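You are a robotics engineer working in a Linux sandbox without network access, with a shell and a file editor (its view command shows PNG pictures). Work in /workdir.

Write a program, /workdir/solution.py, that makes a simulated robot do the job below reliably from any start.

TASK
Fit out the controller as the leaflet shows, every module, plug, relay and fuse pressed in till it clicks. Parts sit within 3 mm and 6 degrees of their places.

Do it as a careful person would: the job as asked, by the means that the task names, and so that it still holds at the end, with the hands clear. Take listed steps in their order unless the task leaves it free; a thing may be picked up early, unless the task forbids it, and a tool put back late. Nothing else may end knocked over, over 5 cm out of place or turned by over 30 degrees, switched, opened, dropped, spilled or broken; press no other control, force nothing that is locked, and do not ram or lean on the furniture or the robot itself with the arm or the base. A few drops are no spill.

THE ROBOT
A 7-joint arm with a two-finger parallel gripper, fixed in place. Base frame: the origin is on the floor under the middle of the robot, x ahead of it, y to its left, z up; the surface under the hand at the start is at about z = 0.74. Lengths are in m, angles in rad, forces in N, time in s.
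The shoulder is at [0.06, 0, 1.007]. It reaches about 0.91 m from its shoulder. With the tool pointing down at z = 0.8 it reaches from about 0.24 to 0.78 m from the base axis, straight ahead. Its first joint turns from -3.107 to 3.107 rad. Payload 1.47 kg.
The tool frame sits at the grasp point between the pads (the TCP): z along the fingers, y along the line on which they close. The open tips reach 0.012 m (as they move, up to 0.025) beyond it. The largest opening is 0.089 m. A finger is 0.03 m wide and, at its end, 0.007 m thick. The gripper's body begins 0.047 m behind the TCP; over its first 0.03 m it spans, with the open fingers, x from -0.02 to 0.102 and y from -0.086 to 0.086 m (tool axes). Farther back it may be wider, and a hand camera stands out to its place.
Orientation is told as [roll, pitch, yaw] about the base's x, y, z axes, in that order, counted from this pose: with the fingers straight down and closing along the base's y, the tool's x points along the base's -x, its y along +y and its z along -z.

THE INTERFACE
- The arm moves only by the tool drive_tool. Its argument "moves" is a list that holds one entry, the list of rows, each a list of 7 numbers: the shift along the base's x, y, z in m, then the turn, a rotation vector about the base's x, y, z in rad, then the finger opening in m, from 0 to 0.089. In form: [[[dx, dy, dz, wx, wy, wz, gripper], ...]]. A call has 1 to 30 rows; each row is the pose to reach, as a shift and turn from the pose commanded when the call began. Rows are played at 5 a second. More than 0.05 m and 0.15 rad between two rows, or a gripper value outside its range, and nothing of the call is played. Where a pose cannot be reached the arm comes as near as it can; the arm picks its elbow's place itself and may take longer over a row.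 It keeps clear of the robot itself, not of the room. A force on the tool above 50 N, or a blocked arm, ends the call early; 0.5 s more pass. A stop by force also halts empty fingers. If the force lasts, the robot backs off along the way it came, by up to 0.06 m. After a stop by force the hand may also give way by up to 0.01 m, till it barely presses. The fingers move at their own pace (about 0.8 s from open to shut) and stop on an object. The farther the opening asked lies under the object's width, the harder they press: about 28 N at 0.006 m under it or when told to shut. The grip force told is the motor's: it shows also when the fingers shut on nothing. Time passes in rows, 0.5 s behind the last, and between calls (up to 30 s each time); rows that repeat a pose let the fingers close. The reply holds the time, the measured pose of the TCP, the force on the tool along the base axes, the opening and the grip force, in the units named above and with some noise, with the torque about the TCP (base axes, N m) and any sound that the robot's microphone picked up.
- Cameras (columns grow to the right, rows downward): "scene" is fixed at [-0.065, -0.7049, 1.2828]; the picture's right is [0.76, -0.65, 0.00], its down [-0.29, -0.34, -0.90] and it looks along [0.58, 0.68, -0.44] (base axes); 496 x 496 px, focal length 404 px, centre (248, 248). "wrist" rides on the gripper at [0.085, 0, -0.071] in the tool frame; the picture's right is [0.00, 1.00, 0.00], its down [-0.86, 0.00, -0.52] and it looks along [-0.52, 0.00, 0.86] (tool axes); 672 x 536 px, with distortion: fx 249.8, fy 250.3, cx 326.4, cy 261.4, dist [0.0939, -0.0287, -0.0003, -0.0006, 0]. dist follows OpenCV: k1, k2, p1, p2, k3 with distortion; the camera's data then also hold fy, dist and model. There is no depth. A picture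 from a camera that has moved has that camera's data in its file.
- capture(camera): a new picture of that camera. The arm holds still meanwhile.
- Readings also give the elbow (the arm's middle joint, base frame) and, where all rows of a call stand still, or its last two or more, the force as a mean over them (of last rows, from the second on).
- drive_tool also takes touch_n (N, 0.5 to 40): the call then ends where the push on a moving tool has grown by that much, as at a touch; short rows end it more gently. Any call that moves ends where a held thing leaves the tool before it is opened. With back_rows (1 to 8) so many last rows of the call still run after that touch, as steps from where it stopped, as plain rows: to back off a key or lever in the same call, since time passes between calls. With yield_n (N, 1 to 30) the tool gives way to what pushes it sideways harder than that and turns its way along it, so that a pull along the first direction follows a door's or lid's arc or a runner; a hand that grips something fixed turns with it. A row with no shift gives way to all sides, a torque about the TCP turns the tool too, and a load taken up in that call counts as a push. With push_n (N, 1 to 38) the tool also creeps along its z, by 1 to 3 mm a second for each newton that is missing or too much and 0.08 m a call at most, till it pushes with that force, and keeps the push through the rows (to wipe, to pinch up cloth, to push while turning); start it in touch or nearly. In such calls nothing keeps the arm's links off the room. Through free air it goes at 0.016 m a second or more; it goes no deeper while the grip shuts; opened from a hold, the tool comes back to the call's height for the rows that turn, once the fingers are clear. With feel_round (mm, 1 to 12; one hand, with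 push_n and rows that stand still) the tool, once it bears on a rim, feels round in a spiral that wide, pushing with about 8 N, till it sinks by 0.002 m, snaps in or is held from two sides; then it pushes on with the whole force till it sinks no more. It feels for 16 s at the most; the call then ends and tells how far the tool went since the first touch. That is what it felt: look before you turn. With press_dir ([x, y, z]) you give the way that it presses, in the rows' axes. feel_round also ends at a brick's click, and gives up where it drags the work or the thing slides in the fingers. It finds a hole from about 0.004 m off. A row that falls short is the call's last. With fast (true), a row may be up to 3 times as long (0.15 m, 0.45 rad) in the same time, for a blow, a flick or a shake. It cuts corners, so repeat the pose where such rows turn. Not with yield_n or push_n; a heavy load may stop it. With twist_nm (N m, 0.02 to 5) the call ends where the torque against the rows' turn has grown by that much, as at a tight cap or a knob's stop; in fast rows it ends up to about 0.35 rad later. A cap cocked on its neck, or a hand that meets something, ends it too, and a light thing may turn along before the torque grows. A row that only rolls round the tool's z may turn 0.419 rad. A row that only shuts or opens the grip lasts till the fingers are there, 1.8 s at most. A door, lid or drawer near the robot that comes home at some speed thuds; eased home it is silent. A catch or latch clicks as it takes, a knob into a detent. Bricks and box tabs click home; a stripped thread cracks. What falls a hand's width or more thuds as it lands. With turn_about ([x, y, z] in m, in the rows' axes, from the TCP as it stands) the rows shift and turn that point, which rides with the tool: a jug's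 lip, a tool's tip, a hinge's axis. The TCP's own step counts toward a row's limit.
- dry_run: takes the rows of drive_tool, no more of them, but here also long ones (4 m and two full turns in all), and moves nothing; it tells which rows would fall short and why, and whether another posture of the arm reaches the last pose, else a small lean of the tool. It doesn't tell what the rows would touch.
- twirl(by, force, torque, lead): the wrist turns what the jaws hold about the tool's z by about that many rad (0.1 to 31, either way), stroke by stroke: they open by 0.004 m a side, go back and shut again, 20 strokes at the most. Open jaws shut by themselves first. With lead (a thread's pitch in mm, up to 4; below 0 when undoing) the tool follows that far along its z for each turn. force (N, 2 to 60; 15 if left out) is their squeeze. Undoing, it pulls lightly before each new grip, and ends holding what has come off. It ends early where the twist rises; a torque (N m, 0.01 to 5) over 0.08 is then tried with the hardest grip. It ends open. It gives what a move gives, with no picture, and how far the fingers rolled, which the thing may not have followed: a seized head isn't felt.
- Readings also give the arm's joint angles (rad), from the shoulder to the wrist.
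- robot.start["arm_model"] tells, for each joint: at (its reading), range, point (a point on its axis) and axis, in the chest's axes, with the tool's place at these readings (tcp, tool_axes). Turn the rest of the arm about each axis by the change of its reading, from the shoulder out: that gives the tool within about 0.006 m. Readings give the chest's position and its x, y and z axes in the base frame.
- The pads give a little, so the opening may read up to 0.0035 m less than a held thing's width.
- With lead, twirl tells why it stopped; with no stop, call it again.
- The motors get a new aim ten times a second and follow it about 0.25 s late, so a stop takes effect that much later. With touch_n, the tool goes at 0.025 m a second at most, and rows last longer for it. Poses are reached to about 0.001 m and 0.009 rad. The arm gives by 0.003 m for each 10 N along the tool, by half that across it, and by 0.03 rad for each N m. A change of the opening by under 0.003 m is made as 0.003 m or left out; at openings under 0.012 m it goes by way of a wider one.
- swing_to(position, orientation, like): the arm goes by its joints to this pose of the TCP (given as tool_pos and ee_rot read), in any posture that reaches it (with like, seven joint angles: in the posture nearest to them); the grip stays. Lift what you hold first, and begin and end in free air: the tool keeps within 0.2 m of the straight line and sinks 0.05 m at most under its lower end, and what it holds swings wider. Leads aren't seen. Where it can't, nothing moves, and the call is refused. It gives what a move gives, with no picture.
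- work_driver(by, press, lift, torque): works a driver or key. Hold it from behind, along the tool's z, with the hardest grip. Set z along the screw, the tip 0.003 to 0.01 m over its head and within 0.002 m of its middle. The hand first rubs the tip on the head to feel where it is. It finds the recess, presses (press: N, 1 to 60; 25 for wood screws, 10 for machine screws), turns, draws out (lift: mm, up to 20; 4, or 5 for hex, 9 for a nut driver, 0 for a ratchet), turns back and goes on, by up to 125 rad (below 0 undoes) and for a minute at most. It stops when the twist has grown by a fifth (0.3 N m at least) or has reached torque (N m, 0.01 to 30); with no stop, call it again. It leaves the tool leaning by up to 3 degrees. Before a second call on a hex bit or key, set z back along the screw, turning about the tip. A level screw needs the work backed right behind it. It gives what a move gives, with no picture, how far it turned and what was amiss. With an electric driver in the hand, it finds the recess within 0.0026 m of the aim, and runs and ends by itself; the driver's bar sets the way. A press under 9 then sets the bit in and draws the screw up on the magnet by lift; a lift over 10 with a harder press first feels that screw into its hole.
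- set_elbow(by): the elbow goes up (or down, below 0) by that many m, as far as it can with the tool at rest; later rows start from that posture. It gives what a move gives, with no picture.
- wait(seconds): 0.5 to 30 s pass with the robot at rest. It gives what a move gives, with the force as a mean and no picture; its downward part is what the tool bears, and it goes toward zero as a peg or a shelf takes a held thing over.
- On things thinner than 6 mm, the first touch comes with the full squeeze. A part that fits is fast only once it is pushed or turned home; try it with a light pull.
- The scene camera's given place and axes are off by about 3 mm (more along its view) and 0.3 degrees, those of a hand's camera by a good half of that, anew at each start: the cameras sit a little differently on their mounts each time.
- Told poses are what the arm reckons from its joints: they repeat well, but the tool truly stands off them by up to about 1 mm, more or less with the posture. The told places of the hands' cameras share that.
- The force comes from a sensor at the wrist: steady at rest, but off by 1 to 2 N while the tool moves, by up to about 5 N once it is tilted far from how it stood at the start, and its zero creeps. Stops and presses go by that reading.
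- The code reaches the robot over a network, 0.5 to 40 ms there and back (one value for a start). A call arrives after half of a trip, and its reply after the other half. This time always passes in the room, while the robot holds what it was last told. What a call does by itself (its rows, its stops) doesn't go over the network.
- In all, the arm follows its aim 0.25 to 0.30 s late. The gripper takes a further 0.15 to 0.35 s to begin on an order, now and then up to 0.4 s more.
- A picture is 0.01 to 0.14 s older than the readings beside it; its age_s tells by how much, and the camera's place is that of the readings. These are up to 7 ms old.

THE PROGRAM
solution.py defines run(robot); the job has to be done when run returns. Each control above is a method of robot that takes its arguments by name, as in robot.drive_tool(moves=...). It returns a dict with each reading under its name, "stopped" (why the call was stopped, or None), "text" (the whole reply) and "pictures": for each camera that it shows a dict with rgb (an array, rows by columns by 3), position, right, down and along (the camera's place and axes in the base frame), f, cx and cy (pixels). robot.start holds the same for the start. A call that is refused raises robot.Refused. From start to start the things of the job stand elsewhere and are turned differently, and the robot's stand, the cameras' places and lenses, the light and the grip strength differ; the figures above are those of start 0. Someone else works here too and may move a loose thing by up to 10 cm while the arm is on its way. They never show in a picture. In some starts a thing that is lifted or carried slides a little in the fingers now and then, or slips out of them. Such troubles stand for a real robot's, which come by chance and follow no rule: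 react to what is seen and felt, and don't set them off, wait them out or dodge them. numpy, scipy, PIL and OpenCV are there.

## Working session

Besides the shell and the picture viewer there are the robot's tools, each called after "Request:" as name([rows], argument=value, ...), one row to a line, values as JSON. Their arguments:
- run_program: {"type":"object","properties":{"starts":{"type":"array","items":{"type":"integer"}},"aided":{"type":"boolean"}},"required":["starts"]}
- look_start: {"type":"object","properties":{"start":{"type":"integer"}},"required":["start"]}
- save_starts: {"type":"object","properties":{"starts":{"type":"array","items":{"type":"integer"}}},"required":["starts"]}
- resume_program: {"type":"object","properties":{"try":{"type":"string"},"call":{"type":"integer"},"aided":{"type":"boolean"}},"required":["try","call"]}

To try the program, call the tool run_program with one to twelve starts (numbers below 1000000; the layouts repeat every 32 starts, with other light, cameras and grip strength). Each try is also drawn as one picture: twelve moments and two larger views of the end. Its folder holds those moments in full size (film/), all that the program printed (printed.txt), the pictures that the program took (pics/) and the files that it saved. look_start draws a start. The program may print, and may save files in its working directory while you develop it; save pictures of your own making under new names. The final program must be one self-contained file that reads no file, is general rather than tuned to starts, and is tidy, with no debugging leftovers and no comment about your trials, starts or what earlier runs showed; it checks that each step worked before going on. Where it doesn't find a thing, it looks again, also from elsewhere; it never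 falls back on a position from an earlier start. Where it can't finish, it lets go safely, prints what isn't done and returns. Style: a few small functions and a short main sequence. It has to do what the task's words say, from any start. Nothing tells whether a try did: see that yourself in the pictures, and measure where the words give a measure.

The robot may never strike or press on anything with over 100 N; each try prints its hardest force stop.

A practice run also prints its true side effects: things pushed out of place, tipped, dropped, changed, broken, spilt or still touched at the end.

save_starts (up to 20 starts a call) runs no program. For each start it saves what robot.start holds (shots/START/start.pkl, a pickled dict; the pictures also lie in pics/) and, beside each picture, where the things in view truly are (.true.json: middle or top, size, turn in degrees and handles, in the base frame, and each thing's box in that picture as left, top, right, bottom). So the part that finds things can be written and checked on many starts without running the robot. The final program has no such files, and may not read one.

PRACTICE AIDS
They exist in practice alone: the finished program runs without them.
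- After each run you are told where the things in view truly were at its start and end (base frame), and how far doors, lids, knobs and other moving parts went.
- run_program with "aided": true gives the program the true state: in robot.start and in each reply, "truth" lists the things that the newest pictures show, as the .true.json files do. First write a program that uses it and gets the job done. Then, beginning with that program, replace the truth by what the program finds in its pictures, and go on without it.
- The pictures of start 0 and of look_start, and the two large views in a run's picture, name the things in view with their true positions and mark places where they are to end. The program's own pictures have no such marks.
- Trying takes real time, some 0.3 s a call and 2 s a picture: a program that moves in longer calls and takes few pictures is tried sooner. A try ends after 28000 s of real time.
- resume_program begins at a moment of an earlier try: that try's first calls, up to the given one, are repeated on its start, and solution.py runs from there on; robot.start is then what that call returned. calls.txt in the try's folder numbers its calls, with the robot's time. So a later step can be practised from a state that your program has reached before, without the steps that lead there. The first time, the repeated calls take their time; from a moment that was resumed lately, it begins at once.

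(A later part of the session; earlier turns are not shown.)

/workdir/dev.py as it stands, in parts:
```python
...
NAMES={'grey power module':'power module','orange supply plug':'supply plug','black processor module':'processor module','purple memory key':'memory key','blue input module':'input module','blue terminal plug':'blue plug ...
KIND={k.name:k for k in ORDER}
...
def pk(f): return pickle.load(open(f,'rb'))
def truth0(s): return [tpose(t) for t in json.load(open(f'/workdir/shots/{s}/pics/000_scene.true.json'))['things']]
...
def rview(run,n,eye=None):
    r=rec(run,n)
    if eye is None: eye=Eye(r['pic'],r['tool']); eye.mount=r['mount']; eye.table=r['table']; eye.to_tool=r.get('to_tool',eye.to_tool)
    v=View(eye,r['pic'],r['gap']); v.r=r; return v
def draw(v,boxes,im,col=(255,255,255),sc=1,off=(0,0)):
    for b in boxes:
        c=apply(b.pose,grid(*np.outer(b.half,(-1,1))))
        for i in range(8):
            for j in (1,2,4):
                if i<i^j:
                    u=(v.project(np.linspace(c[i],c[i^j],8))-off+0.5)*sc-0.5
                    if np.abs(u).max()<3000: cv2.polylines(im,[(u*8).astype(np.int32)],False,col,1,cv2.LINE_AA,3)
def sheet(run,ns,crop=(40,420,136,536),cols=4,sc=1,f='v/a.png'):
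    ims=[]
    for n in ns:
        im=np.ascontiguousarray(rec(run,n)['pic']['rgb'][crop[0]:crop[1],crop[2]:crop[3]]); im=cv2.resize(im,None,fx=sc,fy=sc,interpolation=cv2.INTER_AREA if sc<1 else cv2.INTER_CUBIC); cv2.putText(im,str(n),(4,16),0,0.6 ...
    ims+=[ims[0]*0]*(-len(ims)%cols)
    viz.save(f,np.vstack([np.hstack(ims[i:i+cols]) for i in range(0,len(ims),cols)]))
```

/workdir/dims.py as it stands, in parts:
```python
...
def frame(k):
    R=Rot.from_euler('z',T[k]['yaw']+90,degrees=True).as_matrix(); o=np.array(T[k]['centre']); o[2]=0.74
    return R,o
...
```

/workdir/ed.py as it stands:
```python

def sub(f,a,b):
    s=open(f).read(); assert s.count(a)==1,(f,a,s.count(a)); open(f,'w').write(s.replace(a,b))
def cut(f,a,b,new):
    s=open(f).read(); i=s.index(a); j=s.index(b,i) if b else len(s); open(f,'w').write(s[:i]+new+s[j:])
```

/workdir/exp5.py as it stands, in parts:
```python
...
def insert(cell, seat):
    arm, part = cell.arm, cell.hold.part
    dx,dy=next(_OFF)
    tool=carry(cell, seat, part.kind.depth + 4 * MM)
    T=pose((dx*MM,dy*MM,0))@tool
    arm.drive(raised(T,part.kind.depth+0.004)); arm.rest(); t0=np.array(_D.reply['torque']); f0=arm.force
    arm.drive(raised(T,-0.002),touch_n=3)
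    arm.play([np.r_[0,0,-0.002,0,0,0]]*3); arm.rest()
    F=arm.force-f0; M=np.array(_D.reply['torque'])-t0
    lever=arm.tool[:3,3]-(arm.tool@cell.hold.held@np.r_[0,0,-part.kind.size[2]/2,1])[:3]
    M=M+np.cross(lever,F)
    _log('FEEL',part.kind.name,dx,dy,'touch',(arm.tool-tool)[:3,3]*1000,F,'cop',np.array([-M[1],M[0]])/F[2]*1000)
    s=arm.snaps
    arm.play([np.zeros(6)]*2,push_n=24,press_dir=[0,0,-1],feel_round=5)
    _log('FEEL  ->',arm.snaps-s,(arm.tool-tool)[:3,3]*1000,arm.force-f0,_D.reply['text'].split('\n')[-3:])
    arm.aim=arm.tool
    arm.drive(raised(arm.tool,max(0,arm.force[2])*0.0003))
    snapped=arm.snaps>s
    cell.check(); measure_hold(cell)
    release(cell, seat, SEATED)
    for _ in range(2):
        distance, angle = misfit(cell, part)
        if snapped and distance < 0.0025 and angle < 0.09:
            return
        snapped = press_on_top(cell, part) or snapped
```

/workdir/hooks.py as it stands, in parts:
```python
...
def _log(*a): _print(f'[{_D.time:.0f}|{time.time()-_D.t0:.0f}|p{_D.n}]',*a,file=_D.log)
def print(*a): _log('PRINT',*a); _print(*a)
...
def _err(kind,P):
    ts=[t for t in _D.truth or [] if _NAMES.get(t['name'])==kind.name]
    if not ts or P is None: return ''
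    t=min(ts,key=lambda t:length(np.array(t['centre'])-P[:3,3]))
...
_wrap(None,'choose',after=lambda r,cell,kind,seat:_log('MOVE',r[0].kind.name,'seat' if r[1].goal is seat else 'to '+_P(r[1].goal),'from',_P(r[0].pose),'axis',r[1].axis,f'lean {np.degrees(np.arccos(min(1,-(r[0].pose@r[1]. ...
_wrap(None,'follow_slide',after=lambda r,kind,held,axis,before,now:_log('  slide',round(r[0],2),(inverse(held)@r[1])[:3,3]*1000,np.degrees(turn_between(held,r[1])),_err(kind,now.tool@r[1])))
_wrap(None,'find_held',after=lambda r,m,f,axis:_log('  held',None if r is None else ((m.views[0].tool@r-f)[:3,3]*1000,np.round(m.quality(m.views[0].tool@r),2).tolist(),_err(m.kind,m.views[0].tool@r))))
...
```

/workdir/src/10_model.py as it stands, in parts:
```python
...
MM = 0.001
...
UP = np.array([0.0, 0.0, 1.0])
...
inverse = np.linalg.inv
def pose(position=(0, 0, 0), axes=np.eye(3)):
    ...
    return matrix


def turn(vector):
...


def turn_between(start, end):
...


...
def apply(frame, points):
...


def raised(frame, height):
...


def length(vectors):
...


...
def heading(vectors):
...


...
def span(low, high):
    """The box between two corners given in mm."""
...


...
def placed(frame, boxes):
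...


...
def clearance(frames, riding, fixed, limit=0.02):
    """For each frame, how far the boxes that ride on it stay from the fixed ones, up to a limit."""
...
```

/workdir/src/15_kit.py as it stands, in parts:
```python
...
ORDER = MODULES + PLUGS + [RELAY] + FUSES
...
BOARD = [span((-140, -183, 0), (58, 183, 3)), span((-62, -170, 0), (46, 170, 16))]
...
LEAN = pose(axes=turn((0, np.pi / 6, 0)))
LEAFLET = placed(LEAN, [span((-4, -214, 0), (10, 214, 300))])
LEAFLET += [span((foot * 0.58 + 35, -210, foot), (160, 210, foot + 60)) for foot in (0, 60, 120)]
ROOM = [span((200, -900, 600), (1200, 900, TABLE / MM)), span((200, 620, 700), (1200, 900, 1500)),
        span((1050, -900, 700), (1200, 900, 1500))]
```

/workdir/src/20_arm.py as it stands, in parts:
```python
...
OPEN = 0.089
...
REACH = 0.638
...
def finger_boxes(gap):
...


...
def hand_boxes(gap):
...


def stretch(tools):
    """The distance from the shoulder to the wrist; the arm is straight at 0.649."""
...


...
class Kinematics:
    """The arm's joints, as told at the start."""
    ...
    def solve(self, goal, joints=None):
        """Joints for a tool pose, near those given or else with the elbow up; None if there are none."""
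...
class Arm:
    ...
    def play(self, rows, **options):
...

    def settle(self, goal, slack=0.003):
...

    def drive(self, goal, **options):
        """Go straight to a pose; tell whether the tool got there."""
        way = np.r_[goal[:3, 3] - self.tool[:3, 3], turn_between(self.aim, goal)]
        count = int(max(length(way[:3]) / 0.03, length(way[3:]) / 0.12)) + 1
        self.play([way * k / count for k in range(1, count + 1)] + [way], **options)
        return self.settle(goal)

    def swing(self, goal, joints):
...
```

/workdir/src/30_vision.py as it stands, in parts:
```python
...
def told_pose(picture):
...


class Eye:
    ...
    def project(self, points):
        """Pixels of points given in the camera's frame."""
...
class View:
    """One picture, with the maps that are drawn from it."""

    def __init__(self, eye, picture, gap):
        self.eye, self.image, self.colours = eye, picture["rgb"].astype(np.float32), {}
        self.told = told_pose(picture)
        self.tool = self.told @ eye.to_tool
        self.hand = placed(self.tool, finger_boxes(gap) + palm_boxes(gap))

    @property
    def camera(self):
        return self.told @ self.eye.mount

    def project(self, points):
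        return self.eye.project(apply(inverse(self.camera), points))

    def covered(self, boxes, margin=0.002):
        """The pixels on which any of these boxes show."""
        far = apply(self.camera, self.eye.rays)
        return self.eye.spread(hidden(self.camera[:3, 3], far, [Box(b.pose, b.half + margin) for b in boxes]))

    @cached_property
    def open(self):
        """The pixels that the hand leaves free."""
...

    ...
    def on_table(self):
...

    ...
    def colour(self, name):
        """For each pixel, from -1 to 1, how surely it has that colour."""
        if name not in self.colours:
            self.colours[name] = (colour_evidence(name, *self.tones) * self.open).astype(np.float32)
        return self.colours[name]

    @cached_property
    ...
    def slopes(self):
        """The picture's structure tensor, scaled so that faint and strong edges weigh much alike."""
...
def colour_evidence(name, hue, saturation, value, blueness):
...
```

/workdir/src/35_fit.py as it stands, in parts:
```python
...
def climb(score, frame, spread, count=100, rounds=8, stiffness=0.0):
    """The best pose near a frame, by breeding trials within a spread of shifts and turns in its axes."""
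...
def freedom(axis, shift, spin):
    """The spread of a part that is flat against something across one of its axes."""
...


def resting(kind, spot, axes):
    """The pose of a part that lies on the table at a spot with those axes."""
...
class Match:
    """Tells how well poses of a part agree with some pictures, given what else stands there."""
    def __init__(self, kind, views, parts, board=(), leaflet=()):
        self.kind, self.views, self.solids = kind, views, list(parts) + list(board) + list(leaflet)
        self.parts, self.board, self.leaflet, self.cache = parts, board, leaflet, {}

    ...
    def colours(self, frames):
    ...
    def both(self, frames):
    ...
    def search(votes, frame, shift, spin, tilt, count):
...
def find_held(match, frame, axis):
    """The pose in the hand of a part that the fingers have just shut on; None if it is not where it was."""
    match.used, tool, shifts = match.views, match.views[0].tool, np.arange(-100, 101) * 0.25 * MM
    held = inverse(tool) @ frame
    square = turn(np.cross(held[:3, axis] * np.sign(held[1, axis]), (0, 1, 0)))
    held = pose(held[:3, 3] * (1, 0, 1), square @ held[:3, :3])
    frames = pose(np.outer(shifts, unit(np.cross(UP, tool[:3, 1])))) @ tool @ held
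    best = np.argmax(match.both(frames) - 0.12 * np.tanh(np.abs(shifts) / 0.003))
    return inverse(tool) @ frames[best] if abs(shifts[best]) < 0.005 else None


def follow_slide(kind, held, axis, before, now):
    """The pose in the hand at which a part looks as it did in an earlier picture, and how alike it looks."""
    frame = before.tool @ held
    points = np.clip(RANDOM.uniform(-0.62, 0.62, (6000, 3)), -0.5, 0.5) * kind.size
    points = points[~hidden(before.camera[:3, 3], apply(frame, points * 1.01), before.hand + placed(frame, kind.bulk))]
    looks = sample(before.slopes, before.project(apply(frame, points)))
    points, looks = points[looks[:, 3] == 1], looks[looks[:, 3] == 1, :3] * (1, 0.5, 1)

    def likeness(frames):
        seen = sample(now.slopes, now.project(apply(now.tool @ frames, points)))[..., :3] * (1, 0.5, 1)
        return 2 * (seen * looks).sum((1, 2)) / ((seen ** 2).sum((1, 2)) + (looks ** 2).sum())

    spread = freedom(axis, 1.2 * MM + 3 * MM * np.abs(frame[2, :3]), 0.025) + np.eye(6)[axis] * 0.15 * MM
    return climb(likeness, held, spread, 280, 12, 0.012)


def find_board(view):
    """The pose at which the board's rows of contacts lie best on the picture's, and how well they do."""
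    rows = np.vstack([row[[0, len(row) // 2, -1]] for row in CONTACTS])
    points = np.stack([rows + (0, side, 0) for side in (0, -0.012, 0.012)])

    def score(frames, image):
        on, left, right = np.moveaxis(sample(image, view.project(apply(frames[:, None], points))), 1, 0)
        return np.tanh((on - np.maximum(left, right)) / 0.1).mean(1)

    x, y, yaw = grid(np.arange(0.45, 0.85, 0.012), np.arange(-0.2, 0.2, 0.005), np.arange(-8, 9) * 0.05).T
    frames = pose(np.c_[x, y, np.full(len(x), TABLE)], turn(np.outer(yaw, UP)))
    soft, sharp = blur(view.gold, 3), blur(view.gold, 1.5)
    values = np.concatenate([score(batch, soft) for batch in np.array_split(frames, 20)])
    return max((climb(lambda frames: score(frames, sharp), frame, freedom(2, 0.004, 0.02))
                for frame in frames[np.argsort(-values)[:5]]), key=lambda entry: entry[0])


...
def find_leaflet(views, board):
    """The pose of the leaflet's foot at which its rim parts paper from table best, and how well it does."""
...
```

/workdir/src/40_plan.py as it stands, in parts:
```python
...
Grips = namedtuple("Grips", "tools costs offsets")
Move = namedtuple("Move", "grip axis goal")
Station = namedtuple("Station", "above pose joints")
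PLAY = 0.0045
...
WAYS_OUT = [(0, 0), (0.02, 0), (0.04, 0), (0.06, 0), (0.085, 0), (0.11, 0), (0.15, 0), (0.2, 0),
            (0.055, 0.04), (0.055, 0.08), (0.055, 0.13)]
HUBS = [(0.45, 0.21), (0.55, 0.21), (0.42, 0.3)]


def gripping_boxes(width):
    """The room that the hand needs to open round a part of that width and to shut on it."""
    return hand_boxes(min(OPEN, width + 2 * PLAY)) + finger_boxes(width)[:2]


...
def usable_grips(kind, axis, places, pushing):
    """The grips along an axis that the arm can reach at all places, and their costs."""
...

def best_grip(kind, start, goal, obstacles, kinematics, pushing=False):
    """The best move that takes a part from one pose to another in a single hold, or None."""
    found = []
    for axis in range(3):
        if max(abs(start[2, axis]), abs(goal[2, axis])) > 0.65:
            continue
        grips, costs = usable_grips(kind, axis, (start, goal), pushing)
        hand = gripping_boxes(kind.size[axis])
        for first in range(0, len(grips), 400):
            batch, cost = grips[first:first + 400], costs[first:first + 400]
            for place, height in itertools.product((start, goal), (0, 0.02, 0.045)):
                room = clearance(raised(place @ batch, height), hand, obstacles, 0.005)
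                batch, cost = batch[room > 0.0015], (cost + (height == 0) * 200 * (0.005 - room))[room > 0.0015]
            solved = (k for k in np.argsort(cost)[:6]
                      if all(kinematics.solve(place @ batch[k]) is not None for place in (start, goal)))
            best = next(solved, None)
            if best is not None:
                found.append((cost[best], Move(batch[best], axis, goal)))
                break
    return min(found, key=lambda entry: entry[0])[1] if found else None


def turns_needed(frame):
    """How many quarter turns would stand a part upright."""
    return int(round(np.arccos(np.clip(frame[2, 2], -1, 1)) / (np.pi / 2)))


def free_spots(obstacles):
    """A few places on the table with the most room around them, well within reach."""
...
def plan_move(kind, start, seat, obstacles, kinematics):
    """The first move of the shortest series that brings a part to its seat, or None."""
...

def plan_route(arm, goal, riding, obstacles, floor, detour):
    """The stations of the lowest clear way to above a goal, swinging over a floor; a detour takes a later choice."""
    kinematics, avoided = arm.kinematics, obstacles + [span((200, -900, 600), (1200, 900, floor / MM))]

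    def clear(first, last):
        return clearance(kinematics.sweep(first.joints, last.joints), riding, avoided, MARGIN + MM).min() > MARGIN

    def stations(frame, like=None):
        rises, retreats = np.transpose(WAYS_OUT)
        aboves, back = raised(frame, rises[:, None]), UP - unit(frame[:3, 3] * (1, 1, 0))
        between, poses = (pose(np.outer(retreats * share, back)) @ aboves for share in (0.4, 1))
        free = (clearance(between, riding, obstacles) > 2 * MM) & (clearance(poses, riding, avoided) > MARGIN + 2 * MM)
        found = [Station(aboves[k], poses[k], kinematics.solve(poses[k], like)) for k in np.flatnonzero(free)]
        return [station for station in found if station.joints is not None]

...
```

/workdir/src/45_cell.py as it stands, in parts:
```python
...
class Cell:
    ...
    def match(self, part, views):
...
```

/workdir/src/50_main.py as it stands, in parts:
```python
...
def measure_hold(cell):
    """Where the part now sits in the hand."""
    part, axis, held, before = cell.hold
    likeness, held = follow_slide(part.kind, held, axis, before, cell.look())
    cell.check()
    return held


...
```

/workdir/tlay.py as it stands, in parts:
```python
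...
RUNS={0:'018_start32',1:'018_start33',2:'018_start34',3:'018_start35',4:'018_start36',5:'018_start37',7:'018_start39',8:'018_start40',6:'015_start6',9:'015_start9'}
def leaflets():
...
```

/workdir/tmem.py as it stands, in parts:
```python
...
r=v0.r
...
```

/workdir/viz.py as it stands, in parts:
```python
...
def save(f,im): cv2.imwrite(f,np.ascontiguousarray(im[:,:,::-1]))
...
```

```bash
cd /workdir && export OMP_NUM_THREADS=1 OPENBLAS_NUM_THREADS=1; cat > tslide3.py <<'E'
from dev import *
import re
def cases(runs):
    for run in runs:
        eye=None
        for l in open(f'runs/{run}/log.txt'):
            m=re.match(r'\[\d+\|\d+\|p(\d+)\] MOVE (.*?) (seat|to)',l)
            if m: kind=KIND[m[2]]; axis=int(re.search(r'axis (\d)',l)[1])
            m=re.match(r'\[\d+\|\d+\|p(\d+)\]   gripped',l)
            if m: nb=int(m[1])
            m=re.match(r'\[\d+\|\d+\|p(\d+)\]   slide ([\d.]+)',l)
            if m and float(m[2])<LIM:
                b=rview(run,nb,eye); eye=b.eye; n=rview(run,int(m[1]),eye); held=n.r['held']
                if held is None: continue
                d=[]
                for v in (b,n):
                    c=(v.tool@held@np.r_[0.0015*kind.keyed,0,0.0035*kind.keyed,1])[:3]
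                    ts=[(np.array(t['centre']),t['tilt']) for t in v.r['truth'] or [] if NAMES.get(t['name'])==kind.name and length(t['centre']-c)<0.03]
                    d.append(((v.tool@held)[:3,:3].T@(ts[0][0]-c),ts[0][1]) if ts else None)
                yield run,nb,int(m[1]),kind,axis,held,b,n,(None if d[0] is None or d[1] is None else ((d[1][0]-d[0][0])*1000,d[0][1],d[1][1]))
LIM=float(sys.argv[1])
for run,nb,k,kind,axis,held,b,n,d in cases(sys.argv[2:]):
    t=time.time(); val,h=follow_slide(kind,held,axis,b,n)
    print(run[:3],nb,k,f'{kind.name:17s}',round(val,2),((inverse(held)@h)[:3,3]*1000).round(1),np.degrees(turn_between(held,h)).round(1),'true',d,round(n.r['gap'],3),round(time.time()-t,1))
E
python3 - <<'E'
from ed import *
sub('src/35_fit.py','''    spread = freedom(axis, 1.2 * MM + 3 * MM * np.abs(frame[2, :3]), 0.025) + np.eye(6)[axis] * 0.15 * MM
    return climb(likeness, held, spread, 280, 12, 0.012)
''','''    spread = freedom(axis, 1.2 * MM + 3 * MM * np.abs(frame[2, :3]), 0.025) + np.eye(6)[axis] * 0.15 * MM
    best = climb(likeness, held, spread, 280, 12, 0.012)
    for depth in (0.005, 0.01, 0.015) if best[0] < 0.65 else ():
        value, far = climb(likeness, inverse(before.tool) @ raised(frame, -depth), spread * np.repeat([1.5, 5], 3), 560, 16)
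        best = max(best, (value - 0.1, far), key=lambda entry: entry[0])
    return best
''')
E
python3 tslide3.py 0.7 018_start33 017_start6 017_start9 014_start1 012_start1 018_start40
```

```text
018 20 22 power module      0.65 [ 10.    0.1 -15.4] [-0.   3.1 -0. ] true (array([ 5.96, -0.48, -8.08]), 0, 8) 0.048 1.8
017 90 91 input module      0.59 [ -9.4  -0.1 -21.2] [ -0.  -21.4   0. ] true (array([ -8.83,  -0.62, -22.35]), 0, 20) 0.028 1.2
017 99 100 input module      0.44 [ -1.3   1.4 -47.5] [  0.  -13.9   0. ] true None 0.029 1.2
017 99 101 input module      0.57 [-36.8  -1.1 -13.3] [-0.   6.8 -0. ] true None 0.028 1.3
017 134 136 output module     0.69 [ 1.7  0.1 -3.2] [-0.  -6.5  0. ] true (array([ 2.47, -0.65, -3.86]), 0, 8) 0.028 1.0
017 142 143 analogue module   0.43 [ -3.2   0.  -43.8] [ 0.  -5.7  0. ] true None 0.033 1.3
017 230 231 relay             0.63 [-0.  -1.2 -0.4] [ 0.  -0.6  0. ] true None 0.028 1.5
017 254 255 relay             0.67 [-0.  -1.1  0.2] [ 0.  -0.8 -0. ] true (array([ 0.51,  2.79, -1.24]), 90, 0) 0.028 0.2
017 57 58 supply plug       0.4 [-5.6 -5.9  0.1] [ 0.  35.1 -0. ] true (array([0.2 , 0.14, 0.18]), 90, 90) 0.026 1.8
017 63 64 supply plug       0.55 [18.  -2.2 -1.2] [-0.  -9.8  0. ] true (array([-0.33, -0.46,  0.34]), 90, 92) 0.026 1.9
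017 330 331 relay             0.71 [ 0.  -0.1 -0.3] [-0.  -0.9  0. ] true (array([-0.25, -1.35,  0.04]), 90, 0) 0.028 0.2
014 27 29 processor module  0.69 [-0.5  0.  -3.7] [-0.  -0.1 -0. ] true (array([-0.1 ,  0.09, -3.07]), 0, 1) 0.04 0.2
014 73 75 memory key        0.64 [0.3 0.  0.5] [ 0.  -0.2 -0. ] true (array([-0.3 , -0.16,  0.41]), 0, 1) 0.014 1.4
014 152 153 2 A fuse          0.47 [ 0.6  0.7 -0.1] [-0.  -0.1  0. ] true None 0.028 1.5
012 47 48 bus module        0.84 [ 0.  -0.1  0.2] [ 0.  -0.2 -0. ] true (array([-0.35, -0.18,  0.42]), 0, 0) 0.028 0.2
```

```bash
cd /workdir && export OMP_NUM_THREADS=1 OPENBLAS_NUM_THREADS=1; cat > t2.py <<'E'
from dev import *
b=rview('018_start33',20); n=rview('018_start33',22,b.eye); held=n.r['held']; kind=KIND['power module']
print([t for t in n.r['truth'] if 'power' in t['name']])
val,h=follow_slide(kind,held,1,b,n); print(val,(n.tool@h)[:3,3]*1000)
ims=[]
for v,P in ((b,held),(n,h),(n,held@pose((0.006,0,-0.008),turn((0,np.radians(8),0))))):
    im=np.ascontiguousarray(v.r['pic']['rgb'][180:480,200:460]); im=cv2.resize(im,None,fx=1.6,fy=1.6,interpolation=cv2.INTER_CUBIC)
    draw(v,placed(v.tool@P,[kind.body]+[m[1] for m in kind.marks[:3]]),im,(255,0,255),1.6,(200,180)); ims.append(im)
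viz.save('v/a.png',np.hstack(ims))
E
python3 t2.py
```

```text
[{'name': 'grey power module', 'centre': [0.65, 0.116, 0.813], 'size': [0.048, 0.083, 0.063], 'yaw': -90.0, 'tilt': 8, 'foot_top_z': [0.776, 0.85]}]
0.6531552602325871 [652.11 115.72 802.51]
```

View /workdir/v/a.png

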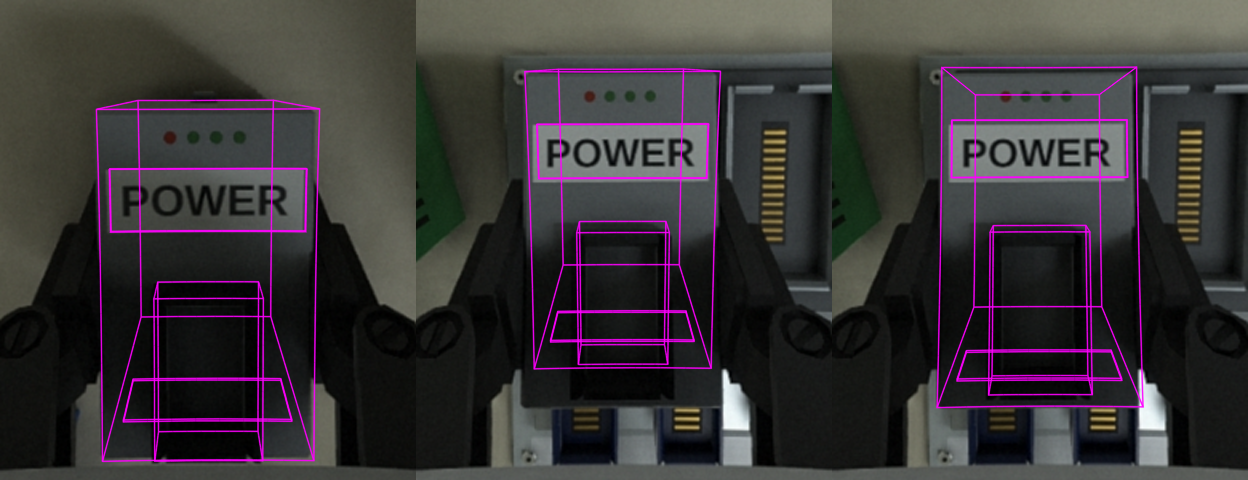

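```bash
cd /workdir && export OMP_NUM_THREADS=1 OPENBLAS_NUM_THREADS=1; python3 - <<'E'
from ed import *
cut('src/35_fit.py','''    spread = freedom(axis, 1.2 * MM + 3''','def find_board','''    def both(frames):
        return likeness(frames) + match.both(now.tool @ frames)

    spread = freedom(axis, 1.2 * MM + 3 * MM * np.abs(frame[2, :3]), 0.025) + np.eye(6)[axis] * 0.15 * MM
    value, near = climb(likeness, held, spread, 280, 12, 0.012)
    if value > 0.6:
        return value, near
    match, lower = Match(kind, [now], []), inverse(before.tool) @ raised(frame, -0.008)
    far = [climb(both, lower, spread * np.repeat([2, 6], 3), 420, 14, 0.01) for _ in range(3)]
    print(value,both(near[None]),[round(f[0],2) for f in far])
    return max(far + [(both(near[None])[0] + 0.2, near)], key=lambda entry: entry[0])


''')
sub('src/35_fit.py','self.parts, self.board, self.leaflet, self.cache = parts, board, leaflet, {}','self.parts, self.board, self.leaflet, self.used, self.cache = parts, board, leaflet, views, {}')
sub('src/35_fit.py','match.used, tool, shifts = match.views, match.views[0].tool,','tool, shifts = match.views[0].tool,')
E
python3 tslide3.py 0.6 018_start33 017_start6 017_start9 014_start1 012_start1 018_start40
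```

```text
0.2861562534589917 [0.62] [np.float64(1.16), np.float64(1.16), np.float64(1.16)]
018 20 22 power module      1.16 [ 4.5  0.3 -8.3] [ 0.  -8.9  0. ] true (array([ 5.96, -0.48, -8.08]), 0, 8) 0.048 1.4
0.3048619154530258 [0.39] [np.float64(1.22), np.float64(1.21), np.float64(1.21)]
017 90 91 input module      1.22 [ -9.8   0.2 -22. ] [ -0.  -20.7   0. ] true (array([ -8.83,  -0.62, -22.35]), 0, 20) 0.028 1.2
0.24274609658038346 [0.27] [np.float64(0.8), np.float64(0.82), np.float64(0.79)]
017 99 100 input module      0.82 [  3.6  -0.2 -33.6] [  0.  -15.1   0. ] true None 0.029 1.2
0.2556014529873626 [0.12] [np.float64(0.61), np.float64(0.61), np.float64(0.61)]
017 99 101 input module      0.61 [ -1.1  -0.1 -10.6] [-0.  11.4 -0. ] true None 0.028 1.2
0.546339066366759 [0.73] [np.float64(1.41), np.float64(1.41), np.float64(1.41)]
017 134 136 output module     1.41 [ 2.1 -0.1 -3.5] [-0.  -6.2  0. ] true (array([ 2.47, -0.65, -3.86]), 0, 8) 0.028 0.9
0.3415766205294012 [0.45] [np.float64(0.88), np.float64(0.88), np.float64(0.9)]
017 142 143 analogue module   0.9 [ -2.2  -0.2 -39.5] [ 0.  -5.5  0. ] true None 0.033 1.2
017 230 231 relay             0.64 [-0.  -1.1 -0.3] [ 0.  -0.7  0. ] true None 0.028 0.2
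0.3725394878223735 [0.89] [np.float64(1.1), np.float64(1.1), np.float64(1.1)]
017 57 58 supply plug       1.1 [ 2.2  1.9 -0.4] [ 0.   2.8 -0. ] true (array([0.2 , 0.14, 0.18]), 90, 90) 0.026 1.5
0.5502921629507916 [1.73] [np.float64(1.86), np.float64(1.86), np.float64(1.86)]
017 63 64 supply plug       1.93 [ 1.2  0.7 -0. ] [ 0.   0.2 -0. ] true (array([-0.33, -0.46,  0.34]), 90, 92) 0.026 1.5
0.5053490750308594 [1.18] [np.float64(1.93), np.float64(1.93), np.float64(1.93)]
014 152 153 2 A fuse          1.93 [-1.7  0.8 -0.2] [-0.  -1.5  0. ] true None 0.028 1.2
```

```bash
cd /workdir && mkdir -p old/v3 && cp src/* old/v3/ && python3 - <<'E'
from ed import *
cut('src/35_fit.py','''    match, lower = Match(kind, [now], [])''','def find_board','''    match, lower = Match(kind, [now], []), inverse(before.tool) @ raised(frame, -0.008)
    value, far = climb(both, lower, spread * np.repeat([2, 6], 3), 560, 16, 0.01)
    return far if value > both(near[None])[0] + 0.2 else near


''')
sub('src/35_fit.py','''        return value, near
''','''        return near
''')
sub('src/35_fit.py','''"""The pose in the hand at which a part looks as it did in an earlier picture, and how alike it looks."""''','''"""The pose in the hand at which a part looks as it did in an earlier picture."""''')
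sub('src/50_main.py','likeness, held = follow_slide','held = follow_slide')
# memory
sub('src/30_vision.py','''        self.eye, self.image, self.colours = eye, picture["rgb"].astype(np.float32), {}
        self.told = told_pose(picture)
''','''        self.eye, self.rgb, self.told = eye, picture["rgb"], told_pose(picture)
''')
sub('src/30_vision.py','''    @property
    def camera(self):''','''    @property
    def image(self):
        return self.rgb.astype(np.float32)

    @property
    def camera(self):''')
sub('src/30_vision.py','''        if name not in self.colours:
            self.colours[name] = (colour_evidence(name, *self.tones) * self.open).astype(np.float32)
        return self.colours[name]
''','''        return (colour_evidence(name, *self.tones) * self.open).astype(np.float32)
''')
# drive
sub('src/20_arm.py','''        way = np.r_[goal[:3, 3] - self.tool[:3, 3], turn_between(self.aim, goal)]
        count = int(max(length(way[:3]) / 0.03, length(way[3:]) / 0.12)) + 1
        self.play([way * k / count for k in range(1, count + 1)] + [way], **options)
        return self.settle(goal)
''','''        for _ in range(2):
            way = np.r_[goal[:3, 3] - self.tool[:3, 3], turn_between(self.aim, goal)]
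            count = int(max(length(way[:3]) / 0.03, length(way[3:]) / 0.12)) + 1
            self.play([way * k / count for k in range(1, count + 1)] + [way], **options)
            if self.settle(goal) or self.stopped:
                break
        return self.aim is goal
''')
sub('src/40_plan.py','''        found = [Station''','''        free &= stretch(aboves) < max(REACH + 5 * MM, stretch(arm.tool) + MM)
        found = [Station''')
sub('src/40_plan.py','''            (0.055, 0.04), (0.055, 0.08), (0.055, 0.13)]''','''            (0.055, 0.04), (0.055, 0.08), (0.055, 0.13), (0, 0.04), (0, 0.1)]''')
sub('hooks.py',"_log('  slide',round(r[0],2),(inverse(held)@r[1])[:3,3]*1000,np.degrees(turn_between(held,r[1])),_err(kind,now.tool@r[1])))","_log('  slide',1.0,(inverse(held)@r)[:3,3]*1000,np.degrees(turn_between(held,r)),_err(kind,now.tool@r)))")
E
export OMP_NUM_THREADS=1 OPENBLAS_NUM_THREADS=1; python3 tmem.py 018_start34 | tail -9; python3 - <<'E'
from dev import *
v=rview('018_start34',9)
print([ (x.dtype,x.shape) for x in v.tones], v.slopes.dtype, v.open.dtype, v.on_table.dtype, v.eye.table.dtype)
E
grep -h -B1 "press {'feel_round" runs/018*/log.txt runs/01[56]*/log.txt | grep -o "short \[[^]]*\]" | sed 's/short \[//; s/\]//' | awk '{print int($3)}' | sort -n | uniq -c
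```

```text
relay 0.65 (373, 501) 0.6
relay 0.68 (373, 502) 0.5
relay 0.69 (373, 503) 0.5
relay 0.66 (373, 504) 2.4
relay 0.63 (373, 505) 2.3
1 A fuse 0.55 (374, 505) 0.4
2 A fuse 0.35 (374, 505) 4.5
4 A fuse 0.57 (374, 505) 0.5
grips (427, 602)
[(dtype('float32'), (536, 672)), (dtype('float32'), (536, 672)), (dtype('float32'), (536, 672)), (dtype('float32'), (536, 672))] float32 float32 float32 float32
      1 0
      1 2
      1 3
      2 4
      7 5
     26 6
     61 7
     43 8
      5 9
      1 12
      1 16
```

```bash
cd /workdir && cat tsim.py; cat tlay.py | head -40; ls shots | tr '\n' ' '
```

```text
from dev import *
from multiprocessing import Pool
import types
board=pose((0.6445,-0.02,TABLE)); leaf=placed(pose((0.80,-0.02,TABLE)),LEAFLET)
def scene(seed):
    RANDOM.bit_generator.state=np.random.default_rng(seed).bit_generator.state
    R=np.random.default_rng(seed); s=int(R.integers(16)); kin=Kinematics(pk(f'shots/{s}/start.pkl')); T=truth0(s); T.sort(key=lambda e:ORDER.index(e[0]))
    i=int(R.integers(len(T))); n=0; seats=[]
    for k,P in T: seats.append(board@k.seats[n if k is RELAY else 0]); n+=k is RELAY
    k,P=T[i]; seat=seats[i]; others=[(k2,seats[j] if j<i else Q) for j,(k2,Q) in enumerate(T) if j!=i]
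    if i>=12 and R.random()<0.6: k=FUSES[int(R.integers(3))]; seat=board@k.seats[0]
    solids=placed(board,BOARD)+leaf+[b for k2,Q in others for b in placed(Q,k2.bulk)]
    m=Match(k,[],solids); m.focus(P[:3,3])
    while True:
        p=P[:3,3]+(seat-P)[:3,3]*(0 if seed%2 else R.uniform(0.5,1))+R.normal(size=3)*0.03
        m.focus(p); F=pose(p,turn(UP*R.uniform(0,6.3))@FACES[int(R.integers(6))])
        for sp in (1,0.5): F=m.drop(climb(lambda fr:-m.drop(fr)[:,2,3],F,np.r_[[0.003]*3,[0.15]*3]*sp,140,12,0.0002)[1])
        if abs(F[2,:3]).max()>0.995:
            ax=abs(F[2,:3]).argmax(); F=m.drop(pose(F[:3,3],turn(np.cross(F[:3,ax]*np.sign(F[2,ax]),UP))@F[:3,:3]))
        on=clearance(F[None],k.bulk,leaf+[b for k2,Q in others if length(Q[:2,3]-board[:2,3])>0.22 for b in placed(Q,k2.bulk)])[0]
        if on>0.001 and clearance(F[None],k.bulk,solids)[0]>-0.002: return kin,k,F,seat,ROOM+solids,others
def route(arm,goal,riding,obs):
    r=plan_route(arm,goal,riding,obs,TABLE,0); arm.tool=r[-1].above; arm.joints=arm.kinematics.solve(arm.tool,r[-1].joints)
    if arm.joints is None: raise Trouble('above unsolved')
def one(seed):
    kin,k,F,seat,obs,others=scene(seed); t=time.time(); F0=F
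    arm=types.SimpleNamespace(kinematics=kin,tool=pose((0.5,0,1),attitude(0,0))); arm.joints=kin.solve(arm.tool); res='LOOP'; n=0
    for n in range(1,6):
        m=plan_move(k,F,seat,obs,kin)
        if m is None: res='NOPLAN'; break
        w=k.size[m.axis]; hand=hand_boxes(min(OPEN,w+2*PLAY)); stage='hover'
        try:
            route(arm,raised(F@m.grip,0.07),hand,obs); arm.tool=F@m.grip; arm.joints=kin.solve(arm.tool,arm.joints); stage='carry'
            if arm.joints is None: raise Trouble('ik')
            route(arm,raised(m.goal,0.012)@m.grip,hand_boxes(w)+placed(inverse(m.grip),k.bulk),obs); stage='leave'
            arm.tool=raised(m.goal@m.grip,0.055); arm.joints=kin.solve(arm.tool,arm.joints)
            if arm.joints is None: raise Trouble('ik')
            route(arm,pose((0.5,0,1),attitude(0,0)),hand,obs+placed(m.goal,k.bulk))
        except Trouble as e: res=f'{stage}:{e}'; break
        if m.goal is seat: res='ok'; break
        F=m.goal
    q=(inverse(board)@F0)[:3,3]*1000
    if res!='ok' or time.time()-t>15: print(seed,k.name,res,n,f'{time.time()-t:.0f}s',q.round().tolist(),F0[2,:3].round(2).tolist(),f'r{length(F0[:2,3]):.2f}',flush=True)
    return res,n,seed%2
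if __name__=='__main__':
    from collections import Counter
    ids=range(int(sys.argv[2]),int(sys.argv[3])) if sys.argv[1]=='r' else list(map(int,sys.argv[1:]))
    for k in ORDER: k.grips
    with Pool(2) as p: print(Counter(p.map(one,ids,1)))
from dev import *
RUNS={0:'018_start32',1:'018_start33',2:'018_start34',3:'018_start35',4:'018_start36',5:'018_start37',7:'018_start39',8:'018_start40',6:'015_start6',9:'015_start9'}
def leaflets():
    if not os.path.exists('v/leaf.pkl'):
        out={}
        for s,run in RUNS.items():
            r=rec(run,12); V=[rview(run,1)]; V.append(rview(run,2,V[0].eye)); V[0].eye.table=r['table']; V[0].eye.mount=r['mount']
            out[s]=(find_leaflet(V,r['board'])[1],r['board'])
        pickle.dump(out,open('v/leaf.pkl','wb'))
    return pk('v/leaf.pkl')
def depth(frames,riding,fixed):
    poses=frames[:,None]@np.array([b.pose for b in riding]); halves=np.array([b.half for b in riding])
    return np.min([separation(poses.reshape(-1,4,4),np.tile(halves,(len(frames),1)),b).reshape(len(frames),-1) for b in fixed],0)
if __name__=='__main__':
  for s,(F,board) in leaflets().items():
    kin=Kinematics(pk(f'shots/{s}/start.pkl')); T=truth0(s); sheet_=placed(F,LEAFLET[:1])
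    for k,P in T:
        q=(inverse(F)@P)[:3,3]*1000
        if q[0]>-70 and abs(q[1])<300:
            g,c=usable_grips(k,1,(P,),False); T_=P@g[:3000]; ok=clearance(T_,gripping_boxes(k.size[1]),ROOM[:1])>0.0015; T_=T_[ok]
            d=depth(T_,gripping_boxes(k.size[1]),sheet_); b=d.min(1).argmax()
            print(s,k.name,q.round(),'yaw',np.degrees(heading(P[:3,0])-heading(F[:3,0])).round(),'best',(d.min(1).max()*1000).round(1),'box',d[b].argmin(),'lean',np.degrees(np.arccos(-T_[b,2,2])).round(),'first',(d[0].min()*1000).round(1),d[0].argmin())
  for n in range(19,100):
    r=rec('018_start32',n)
    if r['held'] is None and r['gap']<0.03 and length(r['tool'][:2,3]-(0.798,-0.362))<0.05:
        F=leaflets()[0][0]; print(n,(depth(r['tool'][None],gripping_boxes(0.028),placed(F,LEAFLET[:1]))[0]*1000).round()); break
0 1 10 11 12 13 14 15 2 3 4 5 6 7 8 9 
```

```bash
cd /workdir && python3 - <<'E'
from ed import *
f='src/40_plan.py'
sub(f,'Move = namedtuple("Move", "grip axis goal")','Move = namedtuple("Move", "grip axis breadth goal")')
sub(f,'''def gripping_boxes(width):
    """The room that the hand needs to open round a part of that width and to shut on it."""
    return hand_boxes(min(OPEN, width + 2 * PLAY)) + finger_boxes(width)[:2]
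''','''def gripping_boxes(breadth, width):
    """The room that the hand needs to open round a breadth and to shut to a width."""
    return hand_boxes(min(OPEN, breadth + 2 * PLAY)) + finger_boxes(width)[:2]
''')
cut(f,'def best_grip','def turns_needed','''def best_grip(kind, start, goal, obstacles, kinematics, pushing=False, skew=(0, 0, 0)):
    """The best move that takes a part from one pose to another in a single hold, or None."""
    found, askew = [], pose(axes=turn(skew @ start[:3, :3]))
    places, breadths = (start @ askew, goal @ askew), kind.size @ np.abs(askew[:3, :3])
    for axis in range(3):
        if max(abs(start[2, axis]), abs(goal[2, axis])) > 0.65 or breadths[axis] > OPEN - PLAY:
            continue
        grips, costs = usable_grips(kind, axis, places, pushing)
        hand = gripping_boxes(breadths[axis], kind.size[axis])
        for first in range(0, len(grips), 400):
            batch, cost = grips[first:first + 400], costs[first:first + 400]
            for place, height in itertools.product(places, (0, 0.02, 0.045)):
                room = clearance(raised(place @ batch, height), hand, obstacles, 0.005)
                batch, cost = batch[room > 0.0015], (cost + (height == 0) * 200 * (0.005 - room))[room > 0.0015]
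            solved = (k for k in np.argsort(cost)[:6] if all(kinematics.solve(place @ batch[k]) is not None for place in places))
            best = next(solved, None)
            if best is not None:
                found.append((cost[best], Move(askew @ batch[best], axis, breadths[axis], goal)))
                break
    return min(found, key=lambda entry: entry[0])[1] if found else None


''')
sub(f,'def plan_route(','''def plan_aside(kind, start, obstacles, kinematics):
    """A move that takes a part to a free spot, if need be with the fingers askew to it; or None."""
    upward = start[:3, np.abs(start[2, :3]).argmax()]
    level = Rotation.align_vectors([UP], [upward * np.sign(upward[2])])[0].as_matrix() @ start[:3, :3]
    rests = [resting(kind, spot, turn(UP * (heading(spot) - heading(start[:3, 3]))) @ level) for spot in free_spots(obstacles)]
    moves = (best_grip(kind, start, rest, obstacles, kinematics, skew=skew) for skew in SKEWS for rest in rests[:2])
    return next(filter(None, moves), None)


def plan_route(''')
sub(f,'HUBS = [','SKEWS = [UP * angle for angle in (0, 0.2, -0.2, 0.4, -0.4)]\nHUBS = [')
f='src/15_kit.py'
sub(f,'''LEAFLET = placed(LEAN, [span((-4, -214, 0), (10, 214, 300))])
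LEAFLET += [span((foot * 0.58 + 35, -210, foot), (160, 210, foot + 60)) for foot in (0, 60, 120)]
''','''LEAFLET = placed(LEAN, [span((-4, -214, 0), (10, 214, 300))])
LEAFLET += [span((30, -210, 0), (160, 210, 20)), span((100, -150, 0), (170, 150, 180))]
''')
E
cat > tlay2.py <<'E'
from tlay import *
def choose2(kind,P,seat,fixed,others,kin):
    sol=lambda skip:[b for k2,Q in others if not any(Q is s for s in skip) for b in placed(Q,k2.bulk)]
    m=plan_move(kind,P,seat,fixed+sol([]),kin)
    if m: return 'seat' if m.goal is seat else 'rest',m
    m=plan_aside(kind,P,fixed+sol([]),kin)
    if m: return 'aside',m
    m=plan_aside(kind,P,fixed,kin)
    if not m: return 'NOPLAN',None
    hand=placed(P@m.grip,gripping_boxes(m.breadth,m.breadth))
    return 'blocked by '+str([(k2.name,bool(plan_aside(k2,Q,fixed+sol([Q])+placed(P,kind.bulk),kin))) for k2,Q in others if clearance(Q[None],k2.bulk,hand)[0]<0.005]),m
if __name__=='__main__':
  for s,(F,board) in leaflets().items():
    kin=Kinematics(pk(f'shots/{s}/start.pkl')); T=truth0(s); T.sort(key=lambda e:ORDER.index(e[0])); fixed=ROOM+placed(F,LEAFLET)+placed(board,BOARD)
    for i,(k,P) in enumerate(T[:6]):
        t=time.time(); seat=board@k.seats[0]
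        r,m=choose2(k,P,seat,fixed,[(k2,board@k2.seats[0]) for k2,Q in T[:i]]+T[i+1:],kin)
        if r!='seat': print(s,k.name,r,m and (round(m.breadth,3),m.axis,np.degrees(np.arccos(-(P@m.grip)[2,2])).round()),round(time.time()-t,1))
E
export OMP_NUM_THREADS=1 OPENBLAS_NUM_THREADS=1; python3 tlay2.py
```

```text
4 power module NOPLAN None 1.0
```

```bash
cd /workdir && cat > t2.py <<'E'
from tlay import *
s=4; F,board=leaflets()[s]; print(F[:3,3],heading(F[:3,0]))
kin=Kinematics(pk(f'shots/{s}/start.pkl')); T=truth0(s); sheet_=placed(F,LEAFLET[:1])
k,P=[e for e in T if e[0].name=='power module'][0]
for sk in (0,0.2,-0.2,0.4,-0.4,0.6,-0.6):
  S=pose(axes=turn(UP*sk)); br=k.size@np.abs(S[:3,:3])
  for ax in (1,):
    g,c=usable_grips(k,ax,(P@S,),False); T_=P@S@g; hb=gripping_boxes(br[ax],k.size[ax]); ok=clearance(T_,hb,ROOM[:1])>0.0015; T_=T_[ok]
    if not len(T_): continue
    d=depth(T_,hb,sheet_); b=d.min(1).argmax()
    print(sk,br[ax].round(3),len(T_),'best',(d.min(1).max()*1000).round(1),'box',d[b].argmin(),'lean',np.degrees(np.arccos(-T_[b,2,2])).round(),(inverse(P)@T_[b])[:3,3]*1000,(d[b]*1000).round()[8:19])
E
python3 t2.py; python3 -c "
from dev import *
sheet('018_start36',[1,9,22],crop=(0,536,0,672),cols=3,sc=0.7)"
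```

```text
[0.75 0.02 0.74] 0.04339370207597145
0 0.048 1307 best -1.1 box 3 lean 55.0 [-22.7   -0.    35.43] [ 25.  25.  56.  57. 133.  46.  38.  72.  63.   9.]
0.2 0.063 1296 best -13.4 box 5 lean 55.0 [-16.79  -3.4   36.41] [  2.  10.  39.  42. 112.  35.  35.  60.  55.   4.]
-0.2 0.063 1296 best -0.8 box 3 lean 45.0 [-10.34   2.1   38.83] [ 27.  22.  50.  60. 124.  38.  36.  54.  72.  17.]
0.4 0.075 2042 best -12.0 box 9 lean 25.0 [14.23  6.02 23.66] [-11. -12.  -8.  10.  33.  63.  75.  50.  65.  33.]
-0.4 0.075 2048 best -1.6 box 3 lean 65.0 [-33.82  14.3    3.88] [ 48.  42.  74.  63. 154.  60.  50.  81.  77.  22.]
0.6 0.085 1892 best -14.9 box 10 lean 30.0 [11.    7.53 24.92] [ -8. -14. -15.   2.  33.  60.  77.  45.  59.  36.]
-0.6 0.085 1902 best 7.3 box 1 lean 65.0 [-30.3   20.73   3.88] [ 58.  52.  85.  84. 165.  76.  68. 103.  80.  26.]
```

View /workdir/v/a.png

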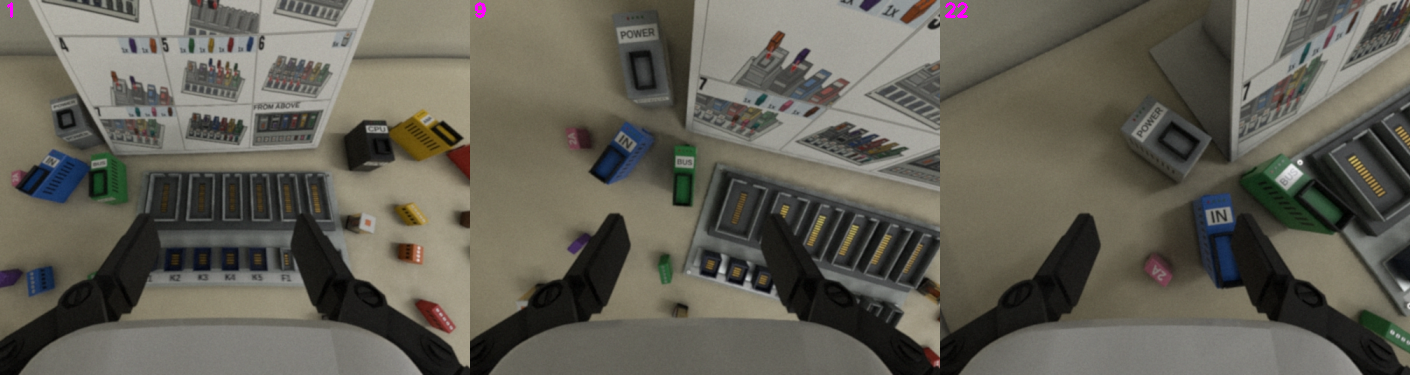

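```bash
cd /workdir && cat > t2.py <<'E'
from tlay import *
ims=[]
for s,ns in ((4,(9,22)),(1,(9,18)),(0,(9,18))):
  F,board=leaflets()[s]; run=RUNS[s]
  V=[rview(run,n) for n in ns]; eye=V[0].eye
  W=[rview(run,n,eye) for n in (1,2,9,18)]
  w,F2=find_leaflet(W,board); print(s,(F2-F)[:3,3]*1000,heading(F2[:3,0])-heading(F[:3,0]),w)
  for v in V:
    cs=apply(F,np.array([(0,0.21,0.01),(0,-0.21,0.01)])); c=cs[length(cs-v.camera[:3,3]).argmin()]
    u=v.project(c[None])[0].astype(int); u=np.clip(u,(60,110),(610,500)); off=u-(60,110)
    im=cv2.resize(np.ascontiguousarray(v.rgb[off[1]:off[1]+140,off[0]:off[0]+120]),None,fx=2.5,fy=2.5,interpolation=cv2.INTER_CUBIC)
    draw(v,placed(F@LEAN,[span((0,-210,0),(0,210,297))]),im,(255,0,255),2.5,off); draw(v,placed(F2@LEAN,[span((0,-210,0),(0,210,297))]),im,(0,255,0),2.5,off); ims.append(im)
viz.save('v/a.png',np.vstack([np.hstack(ims[:3]),np.hstack(ims[3:])]))
E
python3 t2.py
```

```text
4 [-1.66 -3.9   0.  ] 0.000337791122450401 2.2465105056762695
1 [-0.2  -0.16  0.  ] 0.0007201891110426573 1.7135233879089355
0 [ 0.02 -0.13  0.  ] 0.0006051164398300259 2.100209951400757
```

View /workdir/v/a.png

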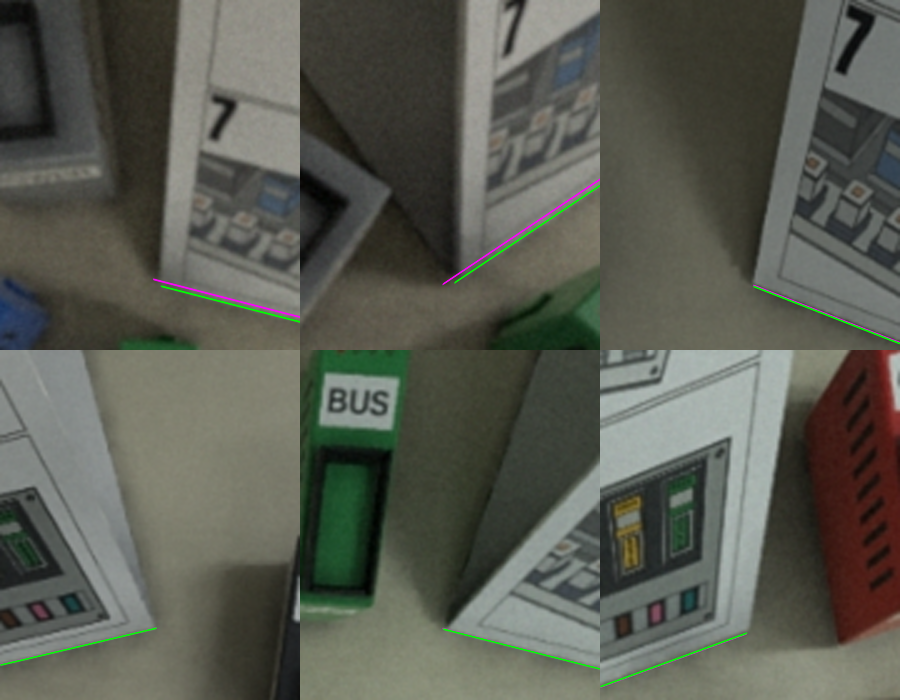

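```bash
cd /workdir && export OMP_NUM_THREADS=1 OPENBLAS_NUM_THREADS=1; cat > t2.py <<'E'
from tlay import *
out={}
for s,(F,board) in leaflets().items():
  run=RUNS[s]; eye=rview(run,12).eye; V=[rview(run,n,eye) for n in range(1,19)]
  t=time.time(); w,R=find_leaflet(V,board); out[s]=(R,board); line=f'{s} {time.time()-t:.1f}s'
  for W in (V[:2],V[:8],V[8:]):
    w,F2=find_leaflet(W,board); line+=f' | {w:.1f} {((F2-R)[:2,3]*1000).round(1)} {np.degrees(heading(F2[:3,0])-heading(R[:3,0])):.1f}'
  print(line)
pickle.dump(out,open('v/leaf.pkl','wb'))
E
python3 t2.py
```

```text
0 1.2s | 1.0 [-0.2  0.4] -0.2 | 2.5 [0.  0.2] -0.0 | 1.7 [ 0.5 -1.7] 0.2
1 1.2s | 0.8 [0.1 1.5] 0.1 | 2.1 [ 0.4 -0.4] -0.1 | 1.6 [-0.3  0.9] 0.1
2 1.0s | 1.2 [2.2 3.2] 0.0 | 2.7 [ 1.7 -1.4] -0.6 | 1.8 [-0.1 -0.9] -0.1
3 1.0s | 1.3 [0.  0.3] -0.0 | 2.9 [-0.1  0.4] -0.1 | 1.9 [ 0.1 -1.2] -0.1
4 1.0s | 1.2 [1.2 4.6] 0.0 | 2.9 [ 1.8 -1.2] -0.3 | 1.9 [-0.1 -0. ] 0.0
5 1.0s | 1.3 [-0.1  0.1] -0.0 | 3.0 [0. 0.] 0.0 | 1.7 [-0.1 -1.4] -0.1
7 1.1s | 0.8 [0.2 3.1] -0.4 | 1.7 [-0.   3.3] -0.4 | 1.6 [-0.3 -0.1] -0.0
8 1.0s | 1.3 [0.3 0.2] 0.1 | 3.0 [-0.1  0.3] -0.0 | 2.0 [-0.1 -1.8] 0.1
6 1.1s | 0.8 [0.5 1.8] -0.6 | 2.3 [0.3 0.8] -0.2 | 1.6 [ 0.1 -1.7] 0.1
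9 1.0s | 0.8 [-0.4  1.4] -0.5 | 1.8 [0.1 0.3] -0.1 | 1.6 [ 0.2 -1.5] -0.1
```

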